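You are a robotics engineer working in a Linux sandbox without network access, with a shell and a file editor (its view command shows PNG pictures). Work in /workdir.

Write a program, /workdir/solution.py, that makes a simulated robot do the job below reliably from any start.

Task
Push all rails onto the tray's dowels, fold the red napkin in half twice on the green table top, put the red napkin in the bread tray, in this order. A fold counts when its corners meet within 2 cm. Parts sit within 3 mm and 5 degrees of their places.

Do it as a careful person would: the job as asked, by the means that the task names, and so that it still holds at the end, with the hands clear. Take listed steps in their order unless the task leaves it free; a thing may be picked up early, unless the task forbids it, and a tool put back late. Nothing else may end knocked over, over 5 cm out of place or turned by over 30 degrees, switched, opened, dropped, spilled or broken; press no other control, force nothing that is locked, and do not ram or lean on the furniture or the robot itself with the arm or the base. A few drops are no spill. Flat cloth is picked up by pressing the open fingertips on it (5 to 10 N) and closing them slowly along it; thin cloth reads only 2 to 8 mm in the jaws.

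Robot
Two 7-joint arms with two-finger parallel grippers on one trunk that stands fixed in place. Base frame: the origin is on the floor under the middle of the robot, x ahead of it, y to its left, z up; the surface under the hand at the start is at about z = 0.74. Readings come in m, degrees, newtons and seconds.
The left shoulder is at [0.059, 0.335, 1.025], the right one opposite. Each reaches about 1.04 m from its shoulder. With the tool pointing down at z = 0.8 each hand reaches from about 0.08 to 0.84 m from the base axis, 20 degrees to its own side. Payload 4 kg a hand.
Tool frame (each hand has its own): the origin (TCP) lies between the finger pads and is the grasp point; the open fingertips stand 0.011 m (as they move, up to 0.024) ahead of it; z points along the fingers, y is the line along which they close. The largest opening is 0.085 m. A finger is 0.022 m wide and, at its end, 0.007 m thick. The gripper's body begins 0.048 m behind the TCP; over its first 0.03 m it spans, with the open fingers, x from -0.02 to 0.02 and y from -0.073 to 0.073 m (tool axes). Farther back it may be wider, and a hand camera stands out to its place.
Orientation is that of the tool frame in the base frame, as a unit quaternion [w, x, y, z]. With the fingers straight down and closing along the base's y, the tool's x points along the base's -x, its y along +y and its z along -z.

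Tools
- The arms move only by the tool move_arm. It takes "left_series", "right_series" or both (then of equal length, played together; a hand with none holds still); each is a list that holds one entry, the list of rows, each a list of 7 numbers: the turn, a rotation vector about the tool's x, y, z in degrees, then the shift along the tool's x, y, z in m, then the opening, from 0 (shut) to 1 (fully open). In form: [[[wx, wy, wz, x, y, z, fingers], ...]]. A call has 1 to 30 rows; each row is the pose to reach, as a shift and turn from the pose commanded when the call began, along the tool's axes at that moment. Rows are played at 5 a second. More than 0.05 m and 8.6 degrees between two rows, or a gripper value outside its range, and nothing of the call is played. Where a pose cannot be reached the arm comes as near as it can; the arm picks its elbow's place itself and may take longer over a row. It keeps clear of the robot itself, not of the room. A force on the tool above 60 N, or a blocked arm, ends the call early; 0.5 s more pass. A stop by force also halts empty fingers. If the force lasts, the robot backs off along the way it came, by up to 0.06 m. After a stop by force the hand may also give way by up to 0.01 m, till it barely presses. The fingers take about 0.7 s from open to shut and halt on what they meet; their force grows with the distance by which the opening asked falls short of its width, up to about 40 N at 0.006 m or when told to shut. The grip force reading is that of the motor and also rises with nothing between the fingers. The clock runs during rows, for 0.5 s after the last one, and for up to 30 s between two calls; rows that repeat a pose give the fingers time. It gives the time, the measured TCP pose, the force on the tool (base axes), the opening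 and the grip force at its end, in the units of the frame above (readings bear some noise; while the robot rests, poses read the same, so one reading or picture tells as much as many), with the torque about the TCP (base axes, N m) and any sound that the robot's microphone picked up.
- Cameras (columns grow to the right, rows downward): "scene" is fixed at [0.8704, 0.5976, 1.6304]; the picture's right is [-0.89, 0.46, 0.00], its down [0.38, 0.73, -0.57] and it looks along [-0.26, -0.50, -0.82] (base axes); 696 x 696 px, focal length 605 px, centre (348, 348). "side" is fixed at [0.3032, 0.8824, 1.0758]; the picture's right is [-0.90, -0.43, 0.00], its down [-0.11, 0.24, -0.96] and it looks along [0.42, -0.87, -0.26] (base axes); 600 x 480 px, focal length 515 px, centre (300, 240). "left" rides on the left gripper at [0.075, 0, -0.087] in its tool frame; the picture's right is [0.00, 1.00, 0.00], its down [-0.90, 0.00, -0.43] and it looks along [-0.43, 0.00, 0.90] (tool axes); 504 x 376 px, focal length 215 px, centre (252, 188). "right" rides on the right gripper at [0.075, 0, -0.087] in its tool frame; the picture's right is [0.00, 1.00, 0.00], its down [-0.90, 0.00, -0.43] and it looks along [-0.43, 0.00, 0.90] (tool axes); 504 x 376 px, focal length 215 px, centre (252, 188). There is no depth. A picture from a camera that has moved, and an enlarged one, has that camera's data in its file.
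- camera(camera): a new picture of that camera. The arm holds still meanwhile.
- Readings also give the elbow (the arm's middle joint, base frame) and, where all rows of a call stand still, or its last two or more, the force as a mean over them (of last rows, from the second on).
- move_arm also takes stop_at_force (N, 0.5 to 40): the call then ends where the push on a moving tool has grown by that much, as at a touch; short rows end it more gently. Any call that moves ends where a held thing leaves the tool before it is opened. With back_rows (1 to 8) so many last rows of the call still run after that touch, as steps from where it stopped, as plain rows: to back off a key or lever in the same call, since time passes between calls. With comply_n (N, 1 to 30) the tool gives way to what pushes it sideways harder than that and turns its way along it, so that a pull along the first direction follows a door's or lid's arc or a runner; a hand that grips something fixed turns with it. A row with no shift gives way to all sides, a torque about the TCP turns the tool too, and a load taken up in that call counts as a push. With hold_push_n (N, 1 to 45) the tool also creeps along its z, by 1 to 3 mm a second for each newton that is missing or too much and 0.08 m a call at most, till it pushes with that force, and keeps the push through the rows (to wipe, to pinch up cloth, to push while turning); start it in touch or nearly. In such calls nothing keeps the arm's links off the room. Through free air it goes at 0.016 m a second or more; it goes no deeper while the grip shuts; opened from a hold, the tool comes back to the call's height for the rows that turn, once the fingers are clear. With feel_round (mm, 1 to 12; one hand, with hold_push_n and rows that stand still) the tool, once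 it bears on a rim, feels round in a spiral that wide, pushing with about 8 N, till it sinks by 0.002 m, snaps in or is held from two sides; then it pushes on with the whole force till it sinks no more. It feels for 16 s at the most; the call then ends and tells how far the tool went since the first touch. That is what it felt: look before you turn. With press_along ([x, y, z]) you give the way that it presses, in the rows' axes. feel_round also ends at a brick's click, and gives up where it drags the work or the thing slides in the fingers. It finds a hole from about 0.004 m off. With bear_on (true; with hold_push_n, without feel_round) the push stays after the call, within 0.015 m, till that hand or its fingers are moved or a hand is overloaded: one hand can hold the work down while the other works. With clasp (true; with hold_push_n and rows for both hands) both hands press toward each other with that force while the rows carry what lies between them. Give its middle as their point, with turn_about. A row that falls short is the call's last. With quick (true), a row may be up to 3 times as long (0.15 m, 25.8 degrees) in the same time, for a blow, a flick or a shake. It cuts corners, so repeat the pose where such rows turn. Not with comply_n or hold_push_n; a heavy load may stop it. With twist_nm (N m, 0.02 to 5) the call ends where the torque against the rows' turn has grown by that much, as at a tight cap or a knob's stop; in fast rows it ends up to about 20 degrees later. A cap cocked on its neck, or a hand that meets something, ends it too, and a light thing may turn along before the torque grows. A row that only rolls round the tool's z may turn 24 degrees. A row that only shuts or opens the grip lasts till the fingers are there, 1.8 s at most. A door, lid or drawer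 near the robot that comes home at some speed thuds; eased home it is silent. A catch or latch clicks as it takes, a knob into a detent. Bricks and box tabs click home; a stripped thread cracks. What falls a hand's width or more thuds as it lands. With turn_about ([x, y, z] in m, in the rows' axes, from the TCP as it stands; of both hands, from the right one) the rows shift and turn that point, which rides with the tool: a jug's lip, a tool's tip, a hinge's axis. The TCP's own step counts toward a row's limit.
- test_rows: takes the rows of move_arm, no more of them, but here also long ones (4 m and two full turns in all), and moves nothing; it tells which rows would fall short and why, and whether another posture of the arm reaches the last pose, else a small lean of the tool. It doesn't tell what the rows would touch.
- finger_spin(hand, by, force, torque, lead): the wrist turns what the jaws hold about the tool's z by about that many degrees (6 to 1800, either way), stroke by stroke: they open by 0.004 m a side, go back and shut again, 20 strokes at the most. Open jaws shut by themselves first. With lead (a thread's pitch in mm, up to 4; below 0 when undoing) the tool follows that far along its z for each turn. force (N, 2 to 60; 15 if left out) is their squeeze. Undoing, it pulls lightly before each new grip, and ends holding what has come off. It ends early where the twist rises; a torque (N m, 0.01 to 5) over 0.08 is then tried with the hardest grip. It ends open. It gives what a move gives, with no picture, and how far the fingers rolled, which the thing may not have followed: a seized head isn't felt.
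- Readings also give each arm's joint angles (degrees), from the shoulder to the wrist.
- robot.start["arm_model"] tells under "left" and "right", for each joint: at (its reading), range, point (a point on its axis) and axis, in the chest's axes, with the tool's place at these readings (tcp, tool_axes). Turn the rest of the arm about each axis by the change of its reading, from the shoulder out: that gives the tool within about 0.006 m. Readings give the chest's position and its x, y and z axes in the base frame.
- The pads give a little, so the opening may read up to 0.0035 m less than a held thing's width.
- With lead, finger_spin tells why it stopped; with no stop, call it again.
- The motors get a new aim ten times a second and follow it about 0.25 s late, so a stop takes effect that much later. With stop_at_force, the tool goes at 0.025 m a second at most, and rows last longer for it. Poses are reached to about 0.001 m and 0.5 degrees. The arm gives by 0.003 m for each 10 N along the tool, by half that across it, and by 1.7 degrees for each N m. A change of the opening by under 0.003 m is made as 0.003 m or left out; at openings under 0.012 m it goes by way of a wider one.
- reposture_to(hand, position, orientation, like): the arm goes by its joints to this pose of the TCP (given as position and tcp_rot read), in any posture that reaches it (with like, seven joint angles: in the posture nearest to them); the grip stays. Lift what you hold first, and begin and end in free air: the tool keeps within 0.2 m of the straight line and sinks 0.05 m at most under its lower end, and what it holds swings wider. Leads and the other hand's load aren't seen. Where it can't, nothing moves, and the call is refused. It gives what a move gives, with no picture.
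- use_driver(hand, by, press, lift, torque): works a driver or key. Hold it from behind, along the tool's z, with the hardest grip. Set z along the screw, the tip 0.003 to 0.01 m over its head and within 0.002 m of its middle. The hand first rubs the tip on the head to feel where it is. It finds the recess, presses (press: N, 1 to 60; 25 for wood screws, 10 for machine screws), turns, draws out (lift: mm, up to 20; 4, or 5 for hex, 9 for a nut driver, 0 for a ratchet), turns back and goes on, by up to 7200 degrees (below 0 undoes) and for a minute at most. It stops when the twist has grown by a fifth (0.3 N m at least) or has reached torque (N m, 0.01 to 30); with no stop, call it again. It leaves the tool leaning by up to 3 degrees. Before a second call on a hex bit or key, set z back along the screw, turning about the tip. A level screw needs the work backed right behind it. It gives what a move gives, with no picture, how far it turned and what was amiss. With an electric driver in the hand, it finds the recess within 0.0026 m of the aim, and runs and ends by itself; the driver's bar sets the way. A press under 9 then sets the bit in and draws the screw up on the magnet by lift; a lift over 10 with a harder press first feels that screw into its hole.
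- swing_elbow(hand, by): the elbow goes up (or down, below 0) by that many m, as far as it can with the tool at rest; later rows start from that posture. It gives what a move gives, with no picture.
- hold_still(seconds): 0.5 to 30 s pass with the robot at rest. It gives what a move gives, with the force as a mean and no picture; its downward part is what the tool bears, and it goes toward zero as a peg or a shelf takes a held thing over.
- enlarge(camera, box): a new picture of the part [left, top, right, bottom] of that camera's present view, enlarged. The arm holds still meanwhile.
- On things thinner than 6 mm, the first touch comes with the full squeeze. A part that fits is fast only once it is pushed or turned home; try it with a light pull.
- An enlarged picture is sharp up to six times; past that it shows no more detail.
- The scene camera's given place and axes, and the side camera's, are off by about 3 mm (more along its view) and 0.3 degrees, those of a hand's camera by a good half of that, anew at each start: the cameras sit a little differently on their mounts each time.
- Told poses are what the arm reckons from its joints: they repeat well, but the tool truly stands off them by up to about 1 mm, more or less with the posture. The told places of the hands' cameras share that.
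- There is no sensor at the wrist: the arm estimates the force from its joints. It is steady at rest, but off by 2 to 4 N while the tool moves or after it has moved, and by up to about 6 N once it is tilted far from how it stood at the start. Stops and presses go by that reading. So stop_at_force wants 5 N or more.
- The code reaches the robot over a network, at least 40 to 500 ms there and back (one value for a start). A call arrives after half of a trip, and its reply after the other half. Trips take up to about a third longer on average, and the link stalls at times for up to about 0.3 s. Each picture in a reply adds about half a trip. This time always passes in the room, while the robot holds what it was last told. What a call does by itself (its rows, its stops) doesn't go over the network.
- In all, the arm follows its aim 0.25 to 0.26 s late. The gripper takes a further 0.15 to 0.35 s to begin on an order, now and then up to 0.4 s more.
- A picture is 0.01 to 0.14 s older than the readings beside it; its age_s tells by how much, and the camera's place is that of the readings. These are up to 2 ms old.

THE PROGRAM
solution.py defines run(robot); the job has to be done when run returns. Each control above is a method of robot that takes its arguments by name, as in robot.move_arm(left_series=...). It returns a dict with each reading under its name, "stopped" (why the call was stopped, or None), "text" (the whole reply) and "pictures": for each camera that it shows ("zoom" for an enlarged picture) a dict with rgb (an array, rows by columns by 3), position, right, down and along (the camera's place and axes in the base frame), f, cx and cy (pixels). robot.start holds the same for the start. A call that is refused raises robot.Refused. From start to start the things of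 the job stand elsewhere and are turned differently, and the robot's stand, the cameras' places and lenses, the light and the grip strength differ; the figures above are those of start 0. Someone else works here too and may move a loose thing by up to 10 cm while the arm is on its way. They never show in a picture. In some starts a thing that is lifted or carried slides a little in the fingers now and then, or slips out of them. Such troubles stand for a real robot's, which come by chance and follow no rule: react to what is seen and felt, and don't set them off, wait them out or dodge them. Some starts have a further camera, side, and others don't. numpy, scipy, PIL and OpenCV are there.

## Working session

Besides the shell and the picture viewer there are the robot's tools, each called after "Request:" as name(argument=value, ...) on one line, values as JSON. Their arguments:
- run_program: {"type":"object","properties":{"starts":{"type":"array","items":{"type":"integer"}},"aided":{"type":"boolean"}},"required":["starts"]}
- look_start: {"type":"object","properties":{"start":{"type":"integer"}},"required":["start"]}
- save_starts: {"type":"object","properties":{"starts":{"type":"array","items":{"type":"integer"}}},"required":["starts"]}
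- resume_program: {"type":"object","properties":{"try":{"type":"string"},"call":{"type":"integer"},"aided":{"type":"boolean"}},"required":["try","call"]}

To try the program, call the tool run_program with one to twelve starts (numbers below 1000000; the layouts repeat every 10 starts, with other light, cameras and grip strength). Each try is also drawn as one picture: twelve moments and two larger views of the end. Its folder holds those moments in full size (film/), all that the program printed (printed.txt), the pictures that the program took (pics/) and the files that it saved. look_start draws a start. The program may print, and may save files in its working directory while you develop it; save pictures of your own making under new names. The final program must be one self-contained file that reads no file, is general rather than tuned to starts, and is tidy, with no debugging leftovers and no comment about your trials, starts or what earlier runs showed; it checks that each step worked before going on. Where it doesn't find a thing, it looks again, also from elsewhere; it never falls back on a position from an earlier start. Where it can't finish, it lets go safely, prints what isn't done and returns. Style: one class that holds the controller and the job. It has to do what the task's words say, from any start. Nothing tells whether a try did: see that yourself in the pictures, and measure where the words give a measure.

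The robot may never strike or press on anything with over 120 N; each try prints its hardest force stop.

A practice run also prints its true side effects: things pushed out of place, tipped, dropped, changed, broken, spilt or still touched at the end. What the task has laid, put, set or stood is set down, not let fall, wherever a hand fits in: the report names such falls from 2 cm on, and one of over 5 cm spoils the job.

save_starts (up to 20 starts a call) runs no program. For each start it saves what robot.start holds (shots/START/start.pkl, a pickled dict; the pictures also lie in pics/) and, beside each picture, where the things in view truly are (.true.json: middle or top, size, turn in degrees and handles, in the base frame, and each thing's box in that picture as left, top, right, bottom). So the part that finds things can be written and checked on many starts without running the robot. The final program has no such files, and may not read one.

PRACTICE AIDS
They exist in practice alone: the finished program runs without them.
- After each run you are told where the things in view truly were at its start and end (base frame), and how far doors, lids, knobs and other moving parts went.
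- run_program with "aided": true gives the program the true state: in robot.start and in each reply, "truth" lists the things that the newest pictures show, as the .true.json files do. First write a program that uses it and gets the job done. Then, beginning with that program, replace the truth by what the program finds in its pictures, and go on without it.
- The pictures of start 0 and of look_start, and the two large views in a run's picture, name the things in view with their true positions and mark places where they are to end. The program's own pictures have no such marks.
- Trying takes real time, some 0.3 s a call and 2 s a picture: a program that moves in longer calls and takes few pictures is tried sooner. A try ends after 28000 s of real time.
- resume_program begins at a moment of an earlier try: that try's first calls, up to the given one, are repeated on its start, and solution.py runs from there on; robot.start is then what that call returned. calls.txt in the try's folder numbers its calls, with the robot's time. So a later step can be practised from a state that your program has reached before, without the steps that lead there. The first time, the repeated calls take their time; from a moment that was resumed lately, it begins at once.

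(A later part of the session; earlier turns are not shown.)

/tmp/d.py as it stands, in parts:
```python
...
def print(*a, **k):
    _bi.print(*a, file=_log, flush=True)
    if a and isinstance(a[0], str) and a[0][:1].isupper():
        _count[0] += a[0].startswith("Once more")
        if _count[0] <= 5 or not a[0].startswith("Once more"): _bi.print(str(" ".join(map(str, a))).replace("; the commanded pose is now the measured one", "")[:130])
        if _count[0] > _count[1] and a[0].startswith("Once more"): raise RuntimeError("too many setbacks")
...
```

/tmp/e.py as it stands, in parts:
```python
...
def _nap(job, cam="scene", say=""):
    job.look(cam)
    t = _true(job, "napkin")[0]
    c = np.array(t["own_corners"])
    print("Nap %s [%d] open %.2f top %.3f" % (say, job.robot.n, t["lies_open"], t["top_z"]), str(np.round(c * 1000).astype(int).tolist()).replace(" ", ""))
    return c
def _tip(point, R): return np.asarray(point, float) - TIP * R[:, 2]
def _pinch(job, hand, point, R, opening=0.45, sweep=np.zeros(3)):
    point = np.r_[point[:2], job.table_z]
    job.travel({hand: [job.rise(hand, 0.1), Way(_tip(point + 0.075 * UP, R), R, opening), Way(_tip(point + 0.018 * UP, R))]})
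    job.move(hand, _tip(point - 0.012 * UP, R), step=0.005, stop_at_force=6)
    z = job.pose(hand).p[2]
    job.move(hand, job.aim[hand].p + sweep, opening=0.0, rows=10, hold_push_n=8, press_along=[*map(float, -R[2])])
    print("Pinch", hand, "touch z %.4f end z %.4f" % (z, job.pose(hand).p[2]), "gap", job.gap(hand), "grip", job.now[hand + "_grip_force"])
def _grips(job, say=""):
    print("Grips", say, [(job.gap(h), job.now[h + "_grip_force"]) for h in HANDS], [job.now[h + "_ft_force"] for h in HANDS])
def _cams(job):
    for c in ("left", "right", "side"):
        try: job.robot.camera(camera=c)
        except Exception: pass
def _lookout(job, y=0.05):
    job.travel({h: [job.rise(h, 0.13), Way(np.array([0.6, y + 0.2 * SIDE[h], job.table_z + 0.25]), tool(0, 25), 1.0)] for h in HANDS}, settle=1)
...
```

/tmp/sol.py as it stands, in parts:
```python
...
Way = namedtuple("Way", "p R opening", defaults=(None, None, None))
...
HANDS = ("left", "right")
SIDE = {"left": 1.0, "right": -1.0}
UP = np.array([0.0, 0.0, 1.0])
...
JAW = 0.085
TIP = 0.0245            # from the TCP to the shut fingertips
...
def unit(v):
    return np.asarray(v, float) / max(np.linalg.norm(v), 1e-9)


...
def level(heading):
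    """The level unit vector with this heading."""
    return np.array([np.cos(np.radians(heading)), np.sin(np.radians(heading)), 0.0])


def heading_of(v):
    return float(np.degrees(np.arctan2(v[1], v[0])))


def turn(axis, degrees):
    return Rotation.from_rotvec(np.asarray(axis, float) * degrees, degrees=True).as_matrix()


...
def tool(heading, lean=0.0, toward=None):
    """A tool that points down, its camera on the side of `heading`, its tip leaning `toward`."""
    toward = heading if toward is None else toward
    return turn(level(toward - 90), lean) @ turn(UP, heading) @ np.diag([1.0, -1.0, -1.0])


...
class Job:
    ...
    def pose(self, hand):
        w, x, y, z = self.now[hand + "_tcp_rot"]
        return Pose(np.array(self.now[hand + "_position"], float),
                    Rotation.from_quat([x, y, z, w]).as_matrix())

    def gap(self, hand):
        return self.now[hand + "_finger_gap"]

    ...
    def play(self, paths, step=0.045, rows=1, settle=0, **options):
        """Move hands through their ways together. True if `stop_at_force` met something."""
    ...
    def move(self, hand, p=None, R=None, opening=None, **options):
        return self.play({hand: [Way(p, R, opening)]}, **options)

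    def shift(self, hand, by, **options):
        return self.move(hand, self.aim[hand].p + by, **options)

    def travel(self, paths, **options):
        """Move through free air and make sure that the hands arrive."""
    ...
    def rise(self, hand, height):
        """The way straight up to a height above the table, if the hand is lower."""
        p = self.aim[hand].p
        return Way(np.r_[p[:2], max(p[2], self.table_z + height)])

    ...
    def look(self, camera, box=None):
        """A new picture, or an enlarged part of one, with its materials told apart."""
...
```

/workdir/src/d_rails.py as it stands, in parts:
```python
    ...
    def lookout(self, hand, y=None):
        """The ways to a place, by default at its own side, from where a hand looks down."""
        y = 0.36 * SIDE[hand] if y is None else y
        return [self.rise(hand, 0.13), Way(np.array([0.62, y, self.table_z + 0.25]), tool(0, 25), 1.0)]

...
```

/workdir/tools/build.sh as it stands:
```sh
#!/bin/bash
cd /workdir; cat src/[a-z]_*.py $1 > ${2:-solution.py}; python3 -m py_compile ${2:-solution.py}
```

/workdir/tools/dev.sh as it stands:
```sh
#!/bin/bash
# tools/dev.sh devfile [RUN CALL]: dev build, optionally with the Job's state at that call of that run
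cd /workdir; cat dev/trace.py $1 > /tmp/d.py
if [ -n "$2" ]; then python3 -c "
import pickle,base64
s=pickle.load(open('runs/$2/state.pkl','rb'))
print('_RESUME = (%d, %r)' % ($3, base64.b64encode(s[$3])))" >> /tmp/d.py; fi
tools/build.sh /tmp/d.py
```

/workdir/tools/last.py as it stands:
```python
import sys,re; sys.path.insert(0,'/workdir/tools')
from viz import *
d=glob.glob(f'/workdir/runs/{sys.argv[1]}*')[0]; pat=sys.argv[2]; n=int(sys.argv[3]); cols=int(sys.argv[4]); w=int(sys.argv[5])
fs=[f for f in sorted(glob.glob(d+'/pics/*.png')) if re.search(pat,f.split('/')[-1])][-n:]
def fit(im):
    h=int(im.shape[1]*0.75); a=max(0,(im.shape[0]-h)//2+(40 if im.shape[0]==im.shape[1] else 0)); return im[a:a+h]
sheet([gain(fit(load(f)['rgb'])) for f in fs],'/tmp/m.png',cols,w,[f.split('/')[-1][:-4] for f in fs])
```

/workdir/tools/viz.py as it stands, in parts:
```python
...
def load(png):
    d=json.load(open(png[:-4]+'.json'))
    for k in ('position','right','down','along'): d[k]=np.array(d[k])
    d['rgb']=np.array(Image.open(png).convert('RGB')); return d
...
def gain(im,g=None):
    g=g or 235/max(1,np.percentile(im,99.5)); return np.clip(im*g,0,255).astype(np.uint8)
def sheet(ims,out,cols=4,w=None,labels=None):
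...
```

View /tmp/m.png

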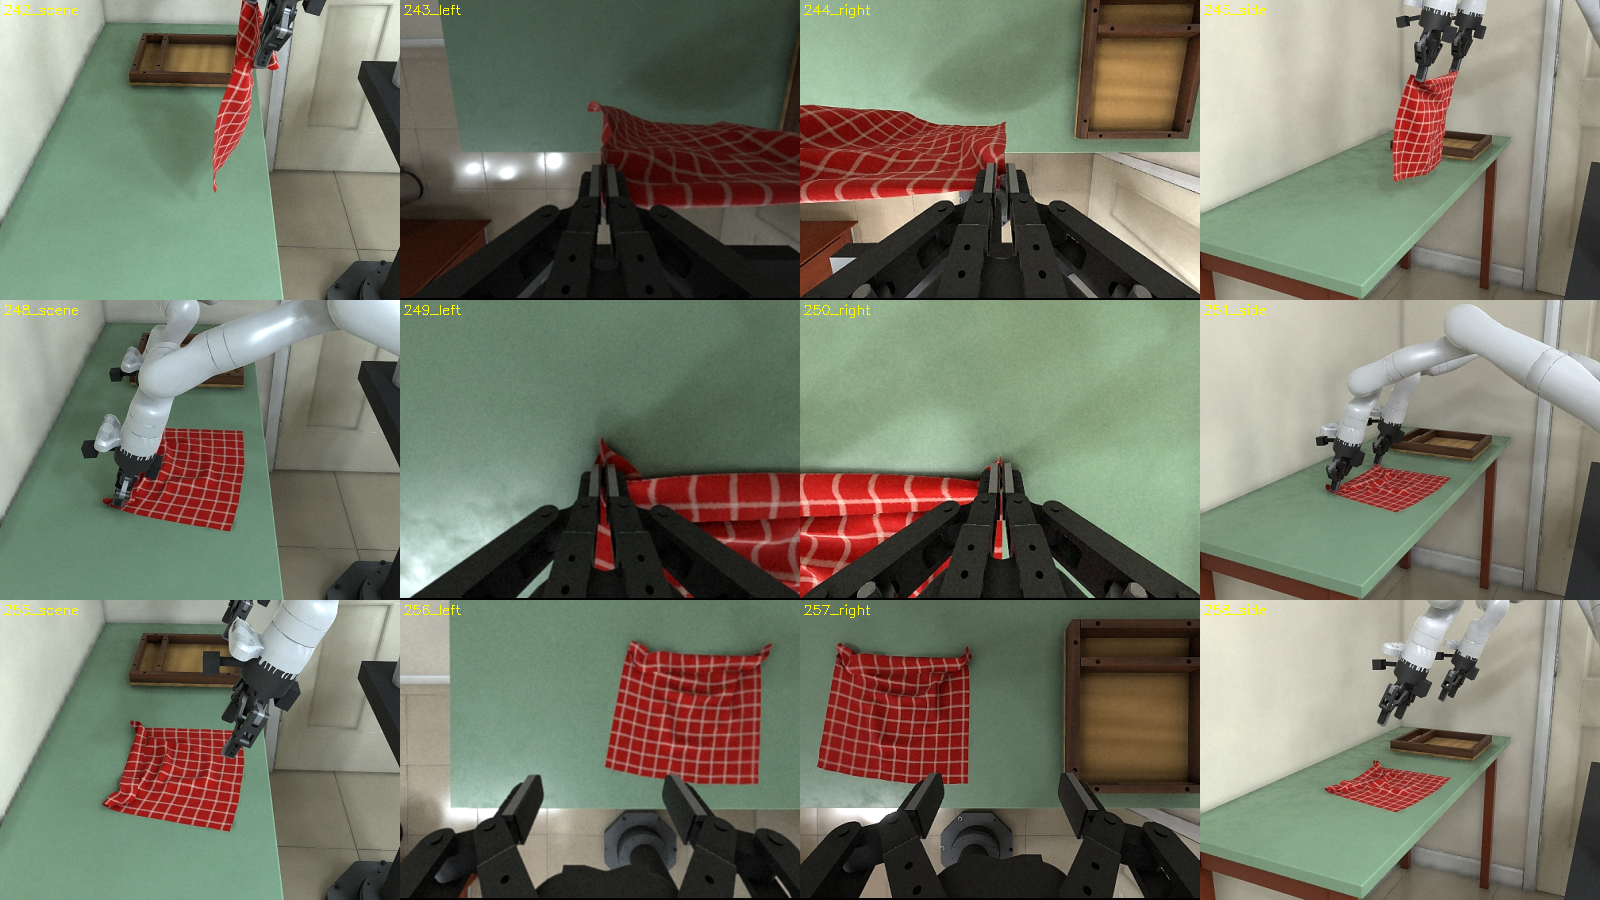

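```bash
cd /workdir
cat > dev/c1.py <<'E'
def _both(f): return {h: f(h, SIDE[h]) for h in HANDS}
def _layfold(job, W, yc, lo, hi, head=135, inward=0):
    z = job.table_z
    def way(s, x, dz, lean=0): return Way(np.array([x, yc + s * W / 2, z + dz]), turn([0, -1, 0], lean) @ tool(s * head, -inward))
    job.play(_both(lambda h, s: [way(s, 0.55, 0.35)]), step=0.04)
    _grips(job, "hung"); _nap(job, say="hung"); _cams(job)
    job.play(_both(lambda h, s: [way(s, 0.44, 0.35), way(s, 0.44, 0.24), way(s, 0.6, 0.16, 5), way(s, 0.79, 0.09, 20)]), step=0.035)
    c = _nap(job, say="laid"); _cams(job)
    x = c[lo, 0].mean()
    job.play(_both(lambda h, s: [way(s, x + 0.17, 0.145, 10), way(s, x + 0.06, 0.06)]), step=0.025, settle=1)
    c = _nap(job, say="near"); _cams(job)
    ends = sorted(c[lo], key=lambda p: -p[1])
    mid, along = (ends[0] + ends[1]) / 2, unit((ends[0] - ends[1]) * [1, 1, 0])
    job.play(_both(lambda h, s: [Way(np.r_[(mid + s * W / 2 * along + 0.016 * np.cross(along, UP))[:2], z + TIP + 0.006])]), step=0.012, settle=1)
    print("At", [np.round(job.pose(h).p, 3) for h in HANDS])
    _grips(job, "over"); _nap(job, say="over"); _cams(job)
    job.play({h: [Way(opening=0.55), Way(job.aim[h].p + 0.08 * UP)] for h in HANDS}, step=0.02, rows=4)
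    _lookout(job, yc)
    c = _nap(job, say="fold"); _cams(job)
    return c
def _main(job):
    c = _nap(job, say="start")
    A, B = c[3], c[2]
    job.travel({"left": job.lookout("left")})
    inl, inr = level(-62), level(92)
    _pinch(job, "right", B + 0.022 * inr, tool(heading_of(-inr)), 0.55)
    _pinch(job, "left", A + 0.022 * inl, tool(heading_of(-inl)), 0.55)
    job.play({h: [Way(job.aim[h].p + 0.12 * UP)] for h in HANDS}, step=0.04)
    _layfold(job, 0.275, 0.05, [0, 1], [3, 2])
E
cat dev/c0.py dev/c1.py > /tmp/e.py; tools/dev.sh /tmp/e.py 024_start5 195
```

```text
(no output)
```

Request:
resume_program(try="024_start5", call=195, aided=true)

```text
start 5: the program ran to its end; ended at 339 s after 36 calls; force stops 0; side effects: none; picture: runs/027_start5/film.png
truly, at the start (base frame, m): short tray rail middle [0.709, 0.079, 0.755], turned 175.0 degrees; short tray rail middle [0.717, 0.154, 0.755], turned 12.0 degrees; short tray rail middle [0.645, 0.233, 0.755], turned 3.0 degrees; long tray rail middle [0.736, 0.31, 0.755], turned -7.0 degrees; long tray rail middle [0.739, 0.38, 0.755], turned 176.0 degrees; red napkin middle [0.696, -0.08, 0.758], its own corners [[0.727, -0.055, 0.741], [0.767, -0.117, 0.759], [0.688, -0.214, 0.741], [0.616, 0.012, 0.741]], 32% lying open; green table top top [0.77, -0.08, 0.74], turned -90.0 degrees; bread tray inside top [0.675, -0.415, 0.752], turned -90.0 degrees; bread tray middle [0.71, -0.415, 0.758], turned -90.0 degrees
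truly, at the end (base frame, m): short tray rail middle [0.553, -0.417, 0.767], turned 90.0 degrees; short tray rail middle [0.864, -0.418, 0.767], turned -90.0 degrees; short tray rail middle [0.793, -0.418, 0.767], turned -90.0 degrees; long tray rail middle [0.708, -0.543, 0.767], turned 0.0 degrees; long tray rail middle [0.709, -0.291, 0.767], turned 180.0 degrees; red napkin middle [0.64, 0.05, 0.743], its own corners [[0.544, 0.2, 0.741], [0.579, -0.118, 0.741], [0.584, -0.101, 0.765], [0.565, 0.193, 0.759]], 49% lying open; green table top top [0.77, -0.08, 0.74], turned -90.0 degrees; bread tray inside top [0.673, -0.417, 0.752], turned -90.0 degrees; bread tray middle [0.708, -0.417, 0.758], turned -90.0 degrees
Nap start [196] open 0.32 top 0.804 [[727,-55,741],[767,-117,759],[688,-214,741],[616,12,741]]
Pinch right touch z 0.7630 end z 0.7653 gap 0.002 grip 43.6
Pinch left touch z 0.7634 end z 0.7657 gap 0.002 grip 43.6
Grips hung [(0.002, 43.7), (0.002, 43.8)] [[-0.7, -2.8, -0.2], [1.1, 2.4, -1.3]]
Nap hung [206] open 0.13 top 1.089 [[556,189,785],[612,-93,806],[541,-95,1089],[540,195,1078]]
Nap laid [211] open 0.74 top 0.829 [[562,204,741],[581,-118,741],[782,-95,826],[782,196,815]]
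Nap near [216] open 0.53 top 0.799 [[561,204,741],[581,-118,741],[623,-95,799],[620,196,788]]
At [array([0.576, 0.181, 0.766]), array([ 0.596, -0.093,  0.77 ])]
Grips over [(0.002, 44.1), (0.002, 43.4)] [[-0.3, -2.5, 0.0], [1.2, 1.1, 0.3]]
Nap over [221] open 0.49 top 0.769 [[544,201,742],[579,-118,741],[588,-101,769],[567,189,760]]
Nap fold [228] open 0.49 top 0.765 [[544,200,741],[579,-118,741],[584,-101,765],[565,193,759]]
END call 231 t 338.7
```

```bash
cd /workdir; python3 tools/last.py 027 . 20 4 400
```

```text
(no output)
```

View /tmp/m.png

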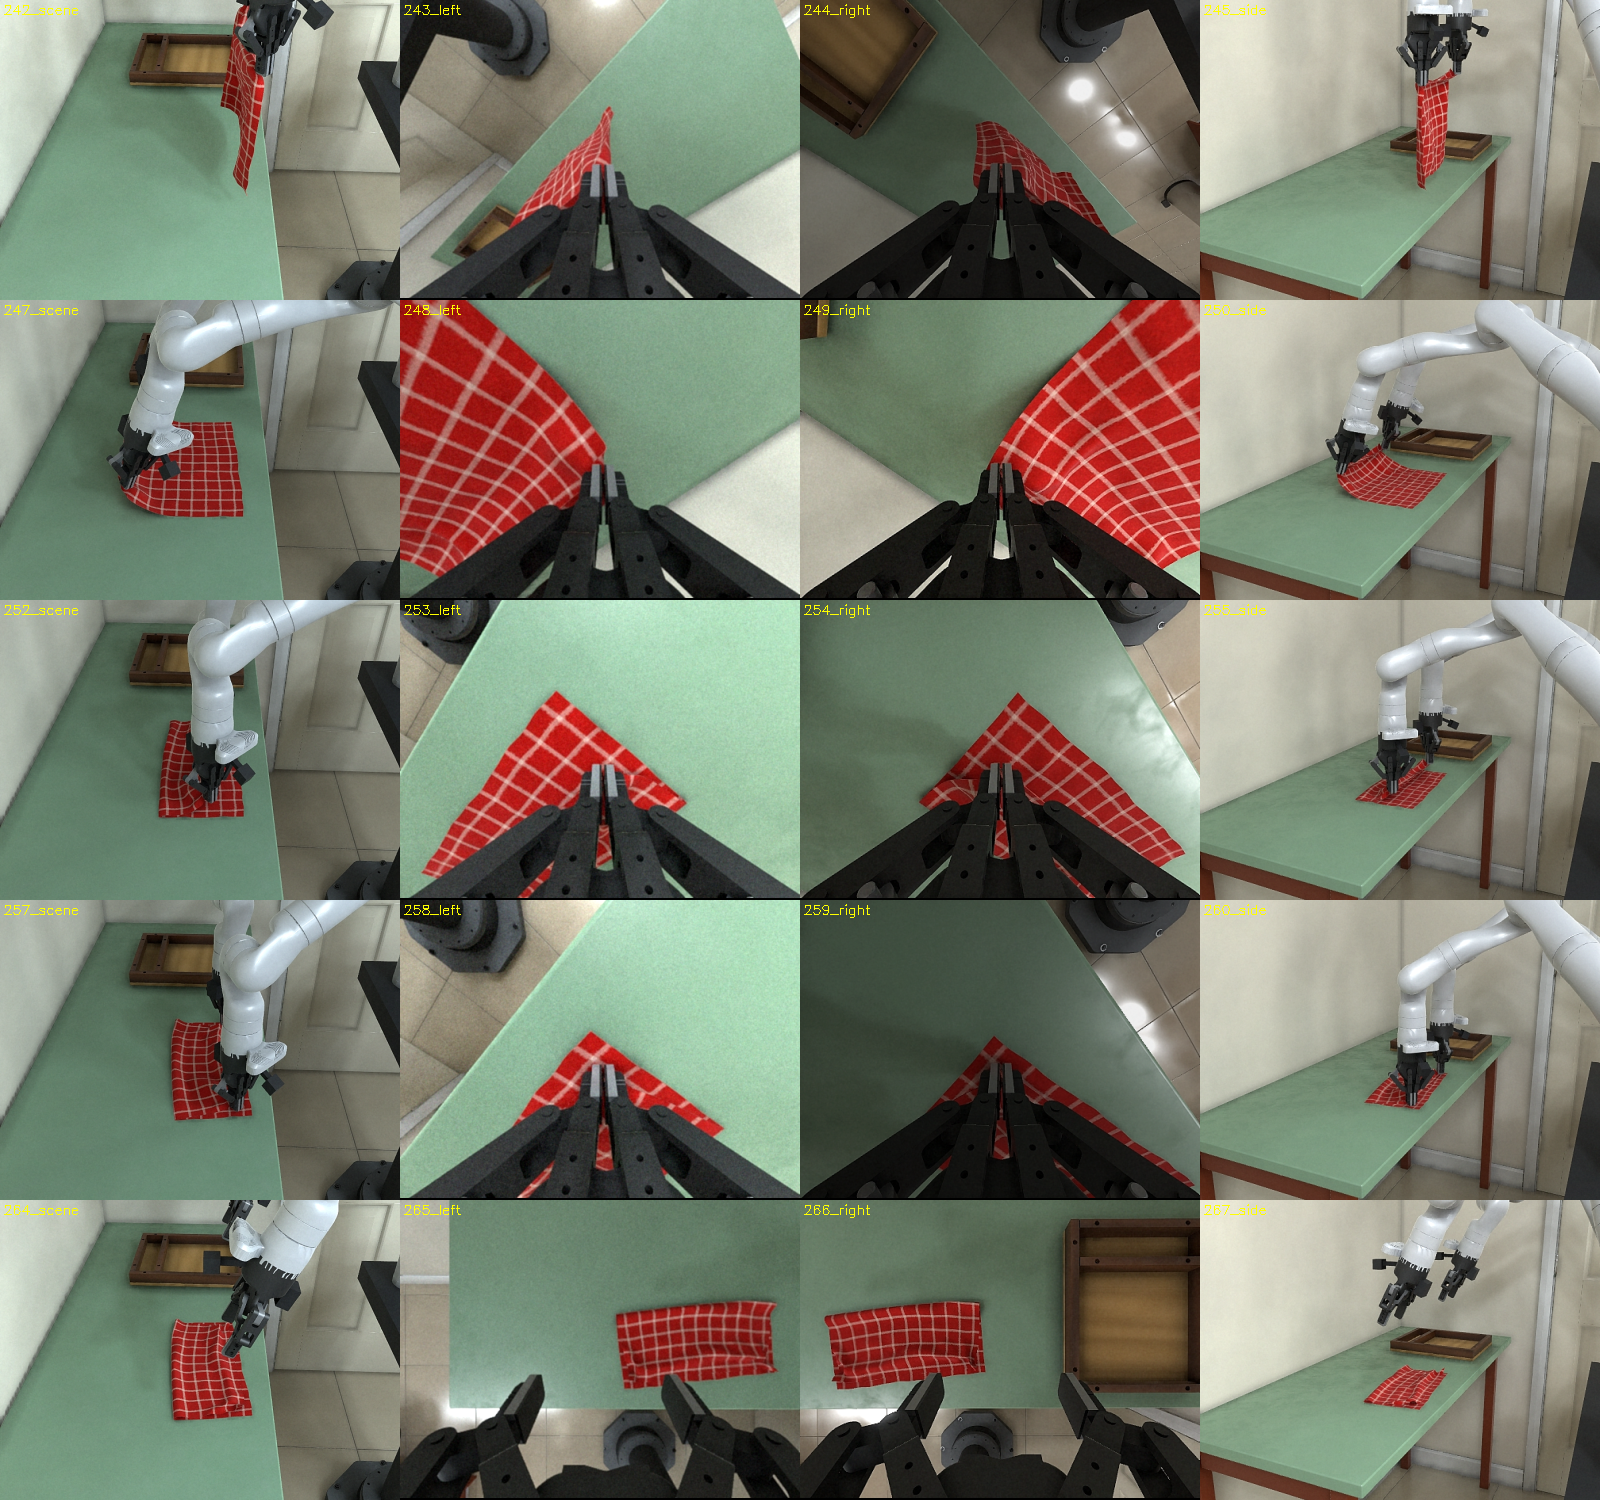

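```bash
cd /workdir; python3 - <<'E'
import sys; sys.path.insert(0,'/workdir/tools')
from viz import *
d='/workdir/runs/027_start5/pics/'
a=load(d+'265_left.png')['rgb'][110:250,260:490]; b=load(d+'267_side.png')['rgb'][230:350,220:400]; c=load(d+'264_scene.png')['rgb'][310:520,270:470]; e=load(d+'266_right.png')['rgb'][110:250,20:250]
sheet([cv2.resize(gain(i),(700,int(700*i.shape[0]/i.shape[1])),interpolation=cv2.INTER_CUBIC)[:470] for i in (a,e,b,np.ascontiguousarray(np.rot90(c,-1))[50:])],'/tmp/m.png',2)
E
```

```text
(no output)
```

View /tmp/m.png

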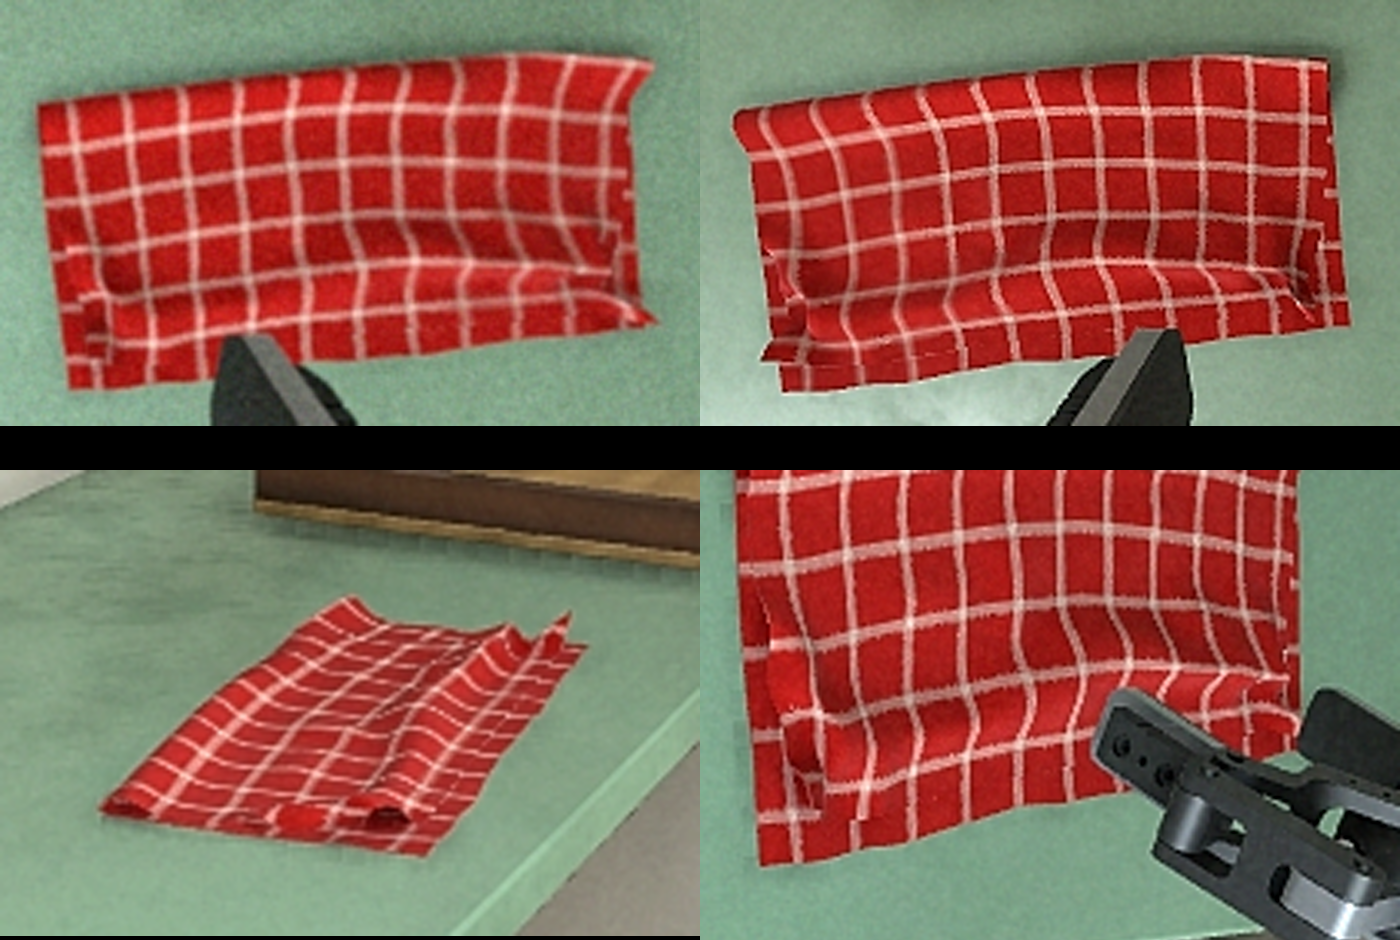

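```bash
cd /workdir; cat > dev/c3.py <<'E'
def _zoomcorners(job, ends):
    for h, e in zip(HANDS, ends):
        job.travel({h: [Way(np.r_[e[:2] + [0.03, -0.03 * SIDE[h]], job.table_z + 0.1], tool(135 * SIDE[h]), 1.0)]})
    for h in HANDS: job.look(h, [126, 40, 378, 228])
    job.look("side", [200, 220, 420, 380])
def _main(job):
    z = job.table_z
    c = _nap(job, say="near"); W = 0.28
    ends = sorted(c[[0, 1]], key=lambda p: -p[1])
    mid, along = (ends[0] + ends[1]) / 2, unit((ends[0] - ends[1]) * [1, 1, 0])
    H = {"left": 0.022, "right": 0.038}
    job.play({h: [Way(np.r_[(mid + SIDE[h] * W / 2 * along + 0.018 * np.cross(along, UP))[:2], z + TIP + H[h]])] for h in HANDS}, step=0.012, settle=2)
    print("At", [np.round(job.pose(h).p, 3) for h in HANDS], [np.round(job.aim[h].p, 3) for h in HANDS])
    _grips(job, "over"); _nap(job, say="over"); job.look("side", [200, 220, 420, 380])
    job.play({h: [Way(opening=0.8)] for h in HANDS}, rows=2, settle=3)
    _nap(job, say="open")
    _zoomcorners(job, ends); _nap(job, say="fold")
E
cat dev/c0.py dev/c3.py > /tmp/e.py; tools/dev.sh /tmp/e.py 027_start5 219; tail -16 runs/027_start5/calls.txt | head -8; head -5 runs/027_start5/calls.txt
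```

```text
216 326.1 s camera
217 326.3 s camera
218 326.5 s camera
219 326.6 s camera
220 328.7 s move_arm
221 328.8 s camera
222 329.0 s camera
223 329.1 s camera
1 5.5 s move_arm
2 6.7 s move_arm
3 6.8 s enlarge
4 7.1 s enlarge
5 7.3 s camera
```

Request:
resume_program(try="027_start5", call=219, aided=true)

```text
start 5: the program ran to its end; ended at 338 s after 13 calls; force stops 0; side effects: none; picture: runs/028_start5/film.png
truly, at the start (base frame, m): short tray rail middle [0.709, 0.079, 0.755], turned 175.0 degrees; short tray rail middle [0.717, 0.154, 0.755], turned 12.0 degrees; short tray rail middle [0.645, 0.233, 0.755], turned 3.0 degrees; long tray rail middle [0.736, 0.31, 0.755], turned -7.0 degrees; long tray rail middle [0.739, 0.38, 0.755], turned 176.0 degrees; red napkin middle [0.696, -0.08, 0.758], its own corners [[0.727, -0.055, 0.741], [0.767, -0.117, 0.759], [0.688, -0.214, 0.741], [0.616, 0.012, 0.741]], 32% lying open; green table top top [0.77, -0.08, 0.74], turned -90.0 degrees; bread tray inside top [0.675, -0.415, 0.752], turned -90.0 degrees; bread tray middle [0.71, -0.415, 0.758], turned -90.0 degrees
truly, at the end (base frame, m): short tray rail middle [0.553, -0.417, 0.767], turned 90.0 degrees; short tray rail middle [0.864, -0.418, 0.767], turned -90.0 degrees; short tray rail middle [0.793, -0.418, 0.767], turned -90.0 degrees; long tray rail middle [0.708, -0.543, 0.767], turned 0.0 degrees; long tray rail middle [0.709, -0.291, 0.767], turned 180.0 degrees; red napkin middle [0.639, 0.048, 0.743], its own corners [[0.555, 0.201, 0.741], [0.581, -0.118, 0.741], [0.566, -0.109, 0.757], [0.571, 0.202, 0.748]], 48% lying open; green table top top [0.77, -0.08, 0.74], turned -90.0 degrees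; bread tray inside top [0.673, -0.417, 0.752], turned -90.0 degrees; bread tray middle [0.708, -0.417, 0.758], turned -90.0 degrees
Nap near [220] open 0.53 top 0.799 [[561,204,741],[581,-118,741],[623,-95,799],[620,196,788]]
At [array([0.577, 0.182, 0.782]), array([ 0.597, -0.094,  0.802])] [array([0.58 , 0.184, 0.786]), array([ 0.598, -0.096,  0.802])]
Grips over [(0.002, 44.0), (0.002, 44.0)] [[0.3, -5.0, -0.1], [1.5, 3.2, -0.6]]
Nap over [222] open 0.47 top 0.801 [[555,201,741],[581,-118,741],[589,-102,801],[569,190,775]]
Nap open [225] open 0.48 top 0.761 [[555,201,741],[581,-118,741],[566,-109,757],[571,202,748]]
Nap fold [232] open 0.48 top 0.761 [[555,201,741],[581,-118,741],[566,-109,757],[571,202,748]]
END call 232 t 336.9
```

```bash
cd /workdir; python3 tools/last.py 028 zoom 4 4 400
```

```text
(no output)
```

View /tmp/m.png

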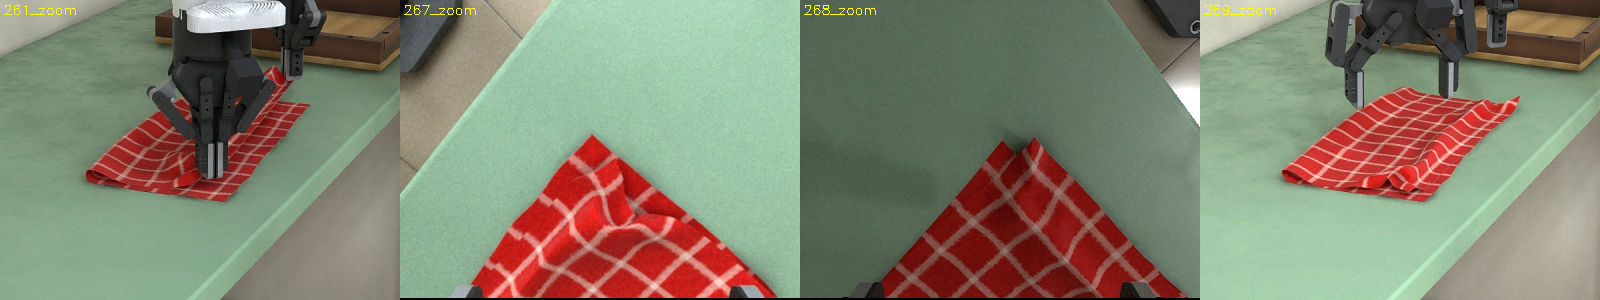

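```bash
cd /workdir
cat >> dev/c0.py <<'E'
def _pat(job, h, p, R, to=None, force=5):
    p = np.r_[p[:2], job.table_z]
    job.travel({h: [job.rise(h, 0.07), Way(_tip(p + 0.05 * UP, R), R, 0.0), Way(_tip(p + 0.02 * UP, R))]})
    job.move(h, _tip(p - 0.005 * UP, R), step=0.005, stop_at_force=force)
    print("Pat z %.4f" % (job.pose(h).p[2] - TIP - job.table_z), job.now[h + "_ft_force"])
    if to is not None: job.shift(h, to, step=0.005)
    job.shift(h, 0.06 * UP)
def _arc(a, b, h):
    return [a + (b - a) * s + UP * h * u for s, u in ((0.06, 0.25), (0.4, 0.95), (0.55, 1.0), (0.85, 0.4), (1.0, 0.0))]
_SB = [180, 170, 440, 365]
E
cat > dev/c3.py <<'E'
def _main(job):
    z = job.table_z
    c = _nap(job, say="start")
    _pat(job, "right", c[2] + 0.018 * level(45), tool(-135)); c = _nap(job, say="pat right")
    _pat(job, "left", c[3] + 0.045 * level(-45), tool(135)); c = _nap(job, say="pat left")
    job.look("left", [126, 40, 378, 228]); job.look("right", [126, 40, 378, 228]); job.look("side", _SB)
    job.travel({"right": [Way(np.array([0.6, -0.33, 1.0]), tool(0, 25), 1.0)], "left": [job.rise("left", 0.1)]})
    h = "left"; L, Rr = (c[0] + c[3]) / 2, (c[1] + c[2]) / 2
    along = unit((L - Rr) * [1, 1, 0]); out = np.cross(along, UP)
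    R = tool(heading_of(out), 15)
    _pinch(job, h, Rr + 0.06 * out + 0.012 * along, R, 0.55, sweep=0.012 * along)
    job.look("side", _SB); job.look(h, [126, 90, 378, 278])
    a = job.aim[h].p; b = np.r_[(L + 0.06 * out - 0.025 * along)[:2], z + 0.05]
    ways = [Way(p, turn(out, -60 * s) @ tool(heading_of(out), 15 * (1 - s))) for p, s in zip(_arc(a, b, 0.125), (0.0, 0.1, 0.3, 0.8, 1))]
    job.play({h: ways[:2]}, step=0.025); _grips(job); _nap(job, say="up"); job.look("side", _SB)
    job.play({h: ways[2:]}, step=0.02, settle=1); _grips(job); _nap(job, say="over"); job.look("side", _SB)
    job.move(h, opening=0.6, rows=2, settle=2); job.shift(h, -0.06 * job.aim[h].R[:, 2] + 0.03 * UP)
    _lookout(job, 0.1); _nap(job, say="fold2"); job.look("side", _SB); job.look("left", [190, 80, 400, 238])
E
cat dev/c0.py dev/c3.py > /tmp/e.py; tools/dev.sh /tmp/e.py 028_start5 231
```

```text
(no output)
```

Request:
resume_program(try="028_start5", call=231, aided=true)

```text
start 5: the program ran to its end; ended at 376 s after 31 calls; force stops 0; side effects: none; picture: runs/029_start5/film.png
truly, at the start (base frame, m): short tray rail middle [0.709, 0.079, 0.755], turned 175.0 degrees; short tray rail middle [0.717, 0.154, 0.755], turned 12.0 degrees; short tray rail middle [0.645, 0.233, 0.755], turned 3.0 degrees; long tray rail middle [0.736, 0.31, 0.755], turned -7.0 degrees; long tray rail middle [0.739, 0.38, 0.755], turned 176.0 degrees; red napkin middle [0.696, -0.08, 0.758], its own corners [[0.727, -0.055, 0.741], [0.767, -0.117, 0.759], [0.688, -0.214, 0.741], [0.616, 0.012, 0.741]], 32% lying open; green table top top [0.77, -0.08, 0.74], turned -90.0 degrees; bread tray inside top [0.675, -0.415, 0.752], turned -90.0 degrees; bread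 tray middle [0.71, -0.415, 0.758], turned -90.0 degrees
truly, at the end (base frame, m): short tray rail middle [0.553, -0.417, 0.767], turned 90.0 degrees; short tray rail middle [0.864, -0.418, 0.767], turned -90.0 degrees; short tray rail middle [0.793, -0.418, 0.767], turned -90.0 degrees; long tray rail middle [0.708, -0.543, 0.767], turned 0.0 degrees; long tray rail middle [0.709, -0.291, 0.767], turned 180.0 degrees; red napkin middle [0.634, 0.121, 0.745], its own corners [[0.553, 0.194, 0.741], [0.574, 0.182, 0.769], [0.553, 0.196, 0.744], [0.557, 0.199, 0.741]], 26% lying open; green table top top [0.77, -0.08, 0.74], turned -90.0 degrees; bread tray inside top [0.673, -0.417, 0.752], turned -90.0 degrees; bread tray middle [0.708, -0.417, 0.758], turned -90.0 degrees
Nap start [232] open 0.48 top 0.761 [[555,201,741],[581,-118,741],[566,-109,757],[571,202,748]]
Pat z 0.0013 [0.7, -0.4, 1.3]
Nap pat right [236] open 0.48 top 0.761 [[555,201,741],[581,-118,741],[564,-111,749],[571,202,749]]
Pat z 0.0014 [-0.5, -0.7, 1.0]
Nap pat left [240] open 0.49 top 0.754 [[555,201,741],[581,-118,741],[564,-111,749],[559,204,741]]
Pinch left touch z 0.7651 end z 0.7677 gap 0.0036 grip 15.0
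Grips  [(0.0032, 14.2), (0.0852, 0.0)] [[0.5, 0.6, -0.3], [0.1, -1.3, 2.5]]
Nap up [251] open 0.33 top 0.886 [[553,193,741],[594,-7,866],[566,-5,886],[558,197,744]]
Grips  [(0.0032, 13.6), (0.0852, 0.1)] [[-1.5, 2.0, -0.9], [0.4, -0.9, 2.2]]
Nap over [254] open 0.25 top 0.781 [[553,194,741],[568,166,779],[550,184,775],[559,198,745]]
Nap fold2 [260] open 0.26 top 0.769 [[553,194,741],[574,182,769],[553,196,744],[557,199,741]]
END call 262 t 375.6
```

```bash
cd /workdir; python3 tools/last.py 029 zoom 9 3 520
```

```text
(no output)
```

View /tmp/m.png

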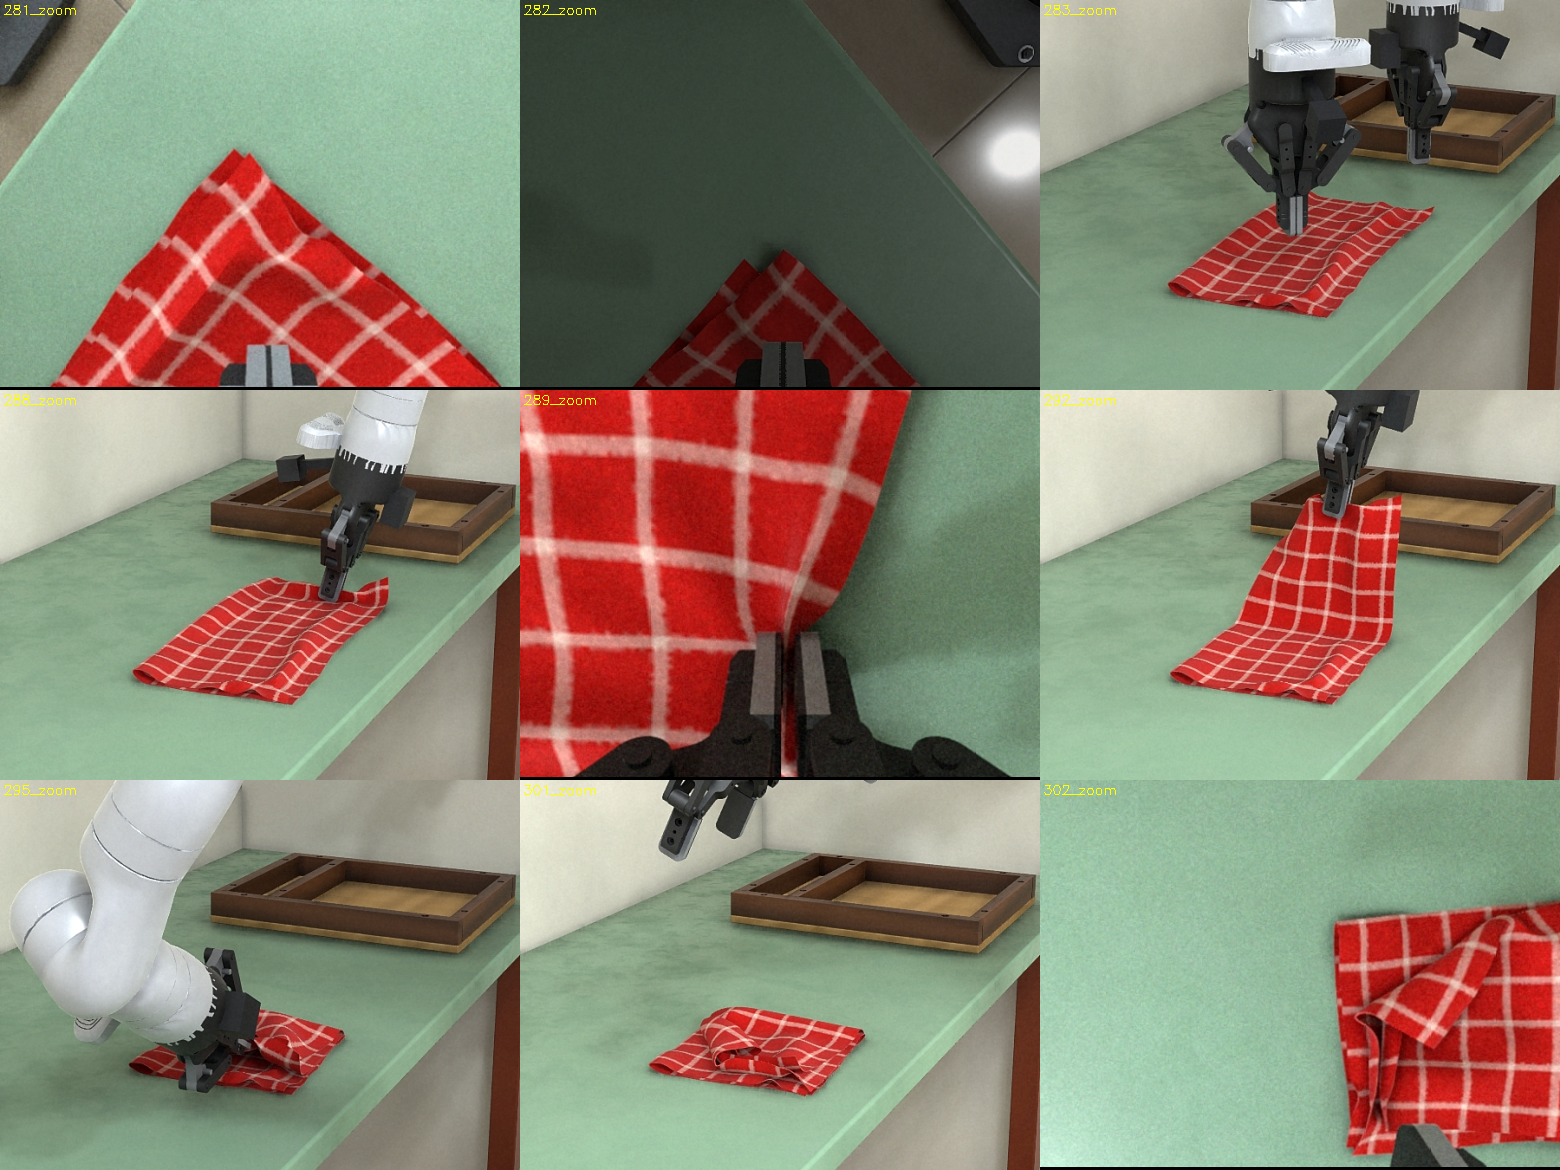

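```bash
cd /workdir
cat >> dev/c0.py <<'E'
def _flap(job, hand, edge, inward, R, capture=0.03, opening=0.5, drag=0.004):
    """edge: point on the cloth's edge; R: closing axis along `inward`."""
    half = opening * JAW / 2
    low = TIP * R[:, 2] - np.sign(R[2, 0]) * 0.011 * R[:, 0] * min(1, abs(R[2, 0]) * 5)
    p = np.r_[(edge + (capture - half) * inward)[:2], job.table_z] - low
    job.travel({hand: [job.rise(hand, 0.1), Way(p + 0.06 * UP, R, opening), Way(p + 0.014 * UP)]})
    job.move(hand, p - 0.012 * UP, step=0.005, stop_at_force=6)
    z = job.pose(hand).p[2]
    job.move(hand, job.aim[hand].p + (half - drag) * inward, opening=0.0, rows=8, hold_push_n=7, press_along=[*map(float, -R[2])])
    print("Flap", hand, "touch %.4f end %.4f" % (z - p[2], job.pose(hand).p[2] - p[2]), "gap", job.gap(hand), "grip", job.now[hand + "_grip_force"], "t", job.robot.t)
E
cat > dev/c3.py <<'E'
def _main(job):
    z = job.table_z
    c = _nap(job, say="start")
    L, Rr = (c[0] + c[3]) / 2, (c[1] + c[2]) / 2
    along = unit((L - Rr) * [1, 1, 0]); out = np.cross(along, UP); hd = heading_of(out)
    job.travel({"left": [job.rise("left", 0.13), Way(np.array([0.66, 0.2, 0.9]), tool(hd, 15))], "right": [job.rise("right", 0.12), Way(np.array([0.58, -0.15, 0.87]), tool(hd, 40))]})
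    lean = {"right": 40, "left": 15}; off = {"right": 0.022, "left": 0.13}
    _flap(job, "right", Rr + off["right"] * out, along, tool(hd, lean["right"]))
    job.look("side", _SB)
    job.travel({"left": [Way(np.r_[(Rr + 0.14 * out + 0.15 * along)[:2], 0.86])]})
    _flap(job, "left", Rr + off["left"] * out, along, tool(hd, lean["left"]))
    job.look("side", _SB); _nap(job, say="pinched")
    D = np.linalg.norm(L - Rr) - 0.026 - 0.03
    paths = {h: [Way(job.aim[h].p + D * s * along + u * UP, turn(out, -20 * r) @ job.aim[h].R) for s, u, r in ((0.03, 0.02, 0), (0.45, 0.125, 0), (0.55, 0.125, 0.3), (0.8, 0.065, 1), (1, 0.025, 1))] for h in HANDS}
    job.play({h: w[:2] for h, w in paths.items()}, step=0.025); _grips(job); _nap(job, say="up"); job.look("side", _SB)
    job.play({h: w[2:4] for h, w in paths.items()}, step=0.025); job.look("right")
    job.play({h: w[4:] for h, w in paths.items()}, step=0.015, settle=1); _grips(job); _nap(job, say="over"); job.look("side", _SB); job.look("right")
    print("At", [np.round(job.pose(h).p, 3) for h in HANDS], [np.round(job.aim[h].p, 3) for h in HANDS])
    job.play({h: [Way(opening=0.5), Way(job.aim[h].p + 0.08 * UP)] for h in HANDS}, rows=3)
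    job.travel({"right": [Way(np.array([0.55, -0.15, 0.9]))]})
    _lookout(job, 0.0); _nap(job, say="fold2"); job.look("side", _SB); job.look("left", [180, 100, 390, 258])
E
cat dev/c0.py dev/c3.py > /tmp/e.py; tools/dev.sh /tmp/e.py 029_start5 243
```

```text
(no output)
```

Request:
resume_program(try="029_start5", call=243, aided=true)

```text
start 5: the program ran to its end; ended at 385 s after 28 calls; force stops 0; side effects: none; picture: runs/030_start5/film.png
truly, at the start (base frame, m): short tray rail middle [0.709, 0.079, 0.755], turned 175.0 degrees; short tray rail middle [0.717, 0.154, 0.755], turned 12.0 degrees; short tray rail middle [0.645, 0.233, 0.755], turned 3.0 degrees; long tray rail middle [0.736, 0.31, 0.755], turned -7.0 degrees; long tray rail middle [0.739, 0.38, 0.755], turned 176.0 degrees; red napkin middle [0.696, -0.08, 0.758], its own corners [[0.727, -0.055, 0.741], [0.767, -0.117, 0.759], [0.688, -0.214, 0.741], [0.616, 0.012, 0.741]], 32% lying open; green table top top [0.77, -0.08, 0.74], turned -90.0 degrees; bread tray inside top [0.675, -0.415, 0.752], turned -90.0 degrees; bread tray middle [0.71, -0.415, 0.758], turned -90.0 degrees
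truly, at the end (base frame, m): short tray rail middle [0.553, -0.417, 0.767], turned 90.0 degrees; short tray rail middle [0.864, -0.418, 0.767], turned -90.0 degrees; short tray rail middle [0.793, -0.418, 0.767], turned -90.0 degrees; long tray rail middle [0.708, -0.543, 0.767], turned 0.0 degrees; long tray rail middle [0.709, -0.291, 0.767], turned 180.0 degrees; red napkin middle [0.645, 0.128, 0.744], its own corners [[0.571, 0.197, 0.741], [0.567, 0.182, 0.762], [0.549, 0.2, 0.745], [0.578, 0.202, 0.741]], 26% lying open; green table top top [0.77, -0.08, 0.74], turned -90.0 degrees; bread tray inside top [0.673, -0.417, 0.752], turned -90.0 degrees; bread tray middle [0.708, -0.417, 0.758], turned -90.0 degrees
Nap start [244] open 0.49 top 0.754 [[555,201,741],[581,-118,741],[564,-111,749],[559,204,741]]
Flap right touch -0.0006 end 0.0011 gap 0.0027 grip 9.0 t 358.9
Flap left touch -0.0006 end 0.0014 gap 0.0024 grip 38.3 t 366.4
Nap pinched [255] open 0.45 top 0.765 [[571,192,741],[582,-91,741],[568,-93,757],[577,195,743]]
Grips  [(0.0024, 38.6), (0.0027, 8.9)] [[-0.9, -1.2, -1.1], [3.3, -2.5, 1.8]]
Nap up [257] open 0.28 top 0.888 [[572,197,741],[576,27,866],[563,24,880],[578,200,743]]
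Grips  [(0.0024, 38.0), (0.0027, 7.9)] [[-2.3, -0.1, -0.4], [2.1, -1.9, 2.0]]
Nap over [262] open 0.24 top 0.788 [[571,197,741],[570,161,768],[556,164,782],[578,201,746]]
At [array([0.693, 0.179, 0.787]), array([0.574, 0.172, 0.793])] [array([0.694, 0.175, 0.793]), array([0.574, 0.172, 0.792])]
Nap fold2 [269] open 0.26 top 0.775 [[571,197,741],[567,182,762],[549,200,745],[578,202,741]]
END call 271 t 384.5
```

```bash
cd /workdir; grep -E '^ +\[' runs/030*/log.txt | cut -c1-300; python3 tools/last.py 030 'zoom|right' 8 4 400
```

```text
      [247] row 6 (right hand): touch 
      [252] row 5 (left hand): touch 
```

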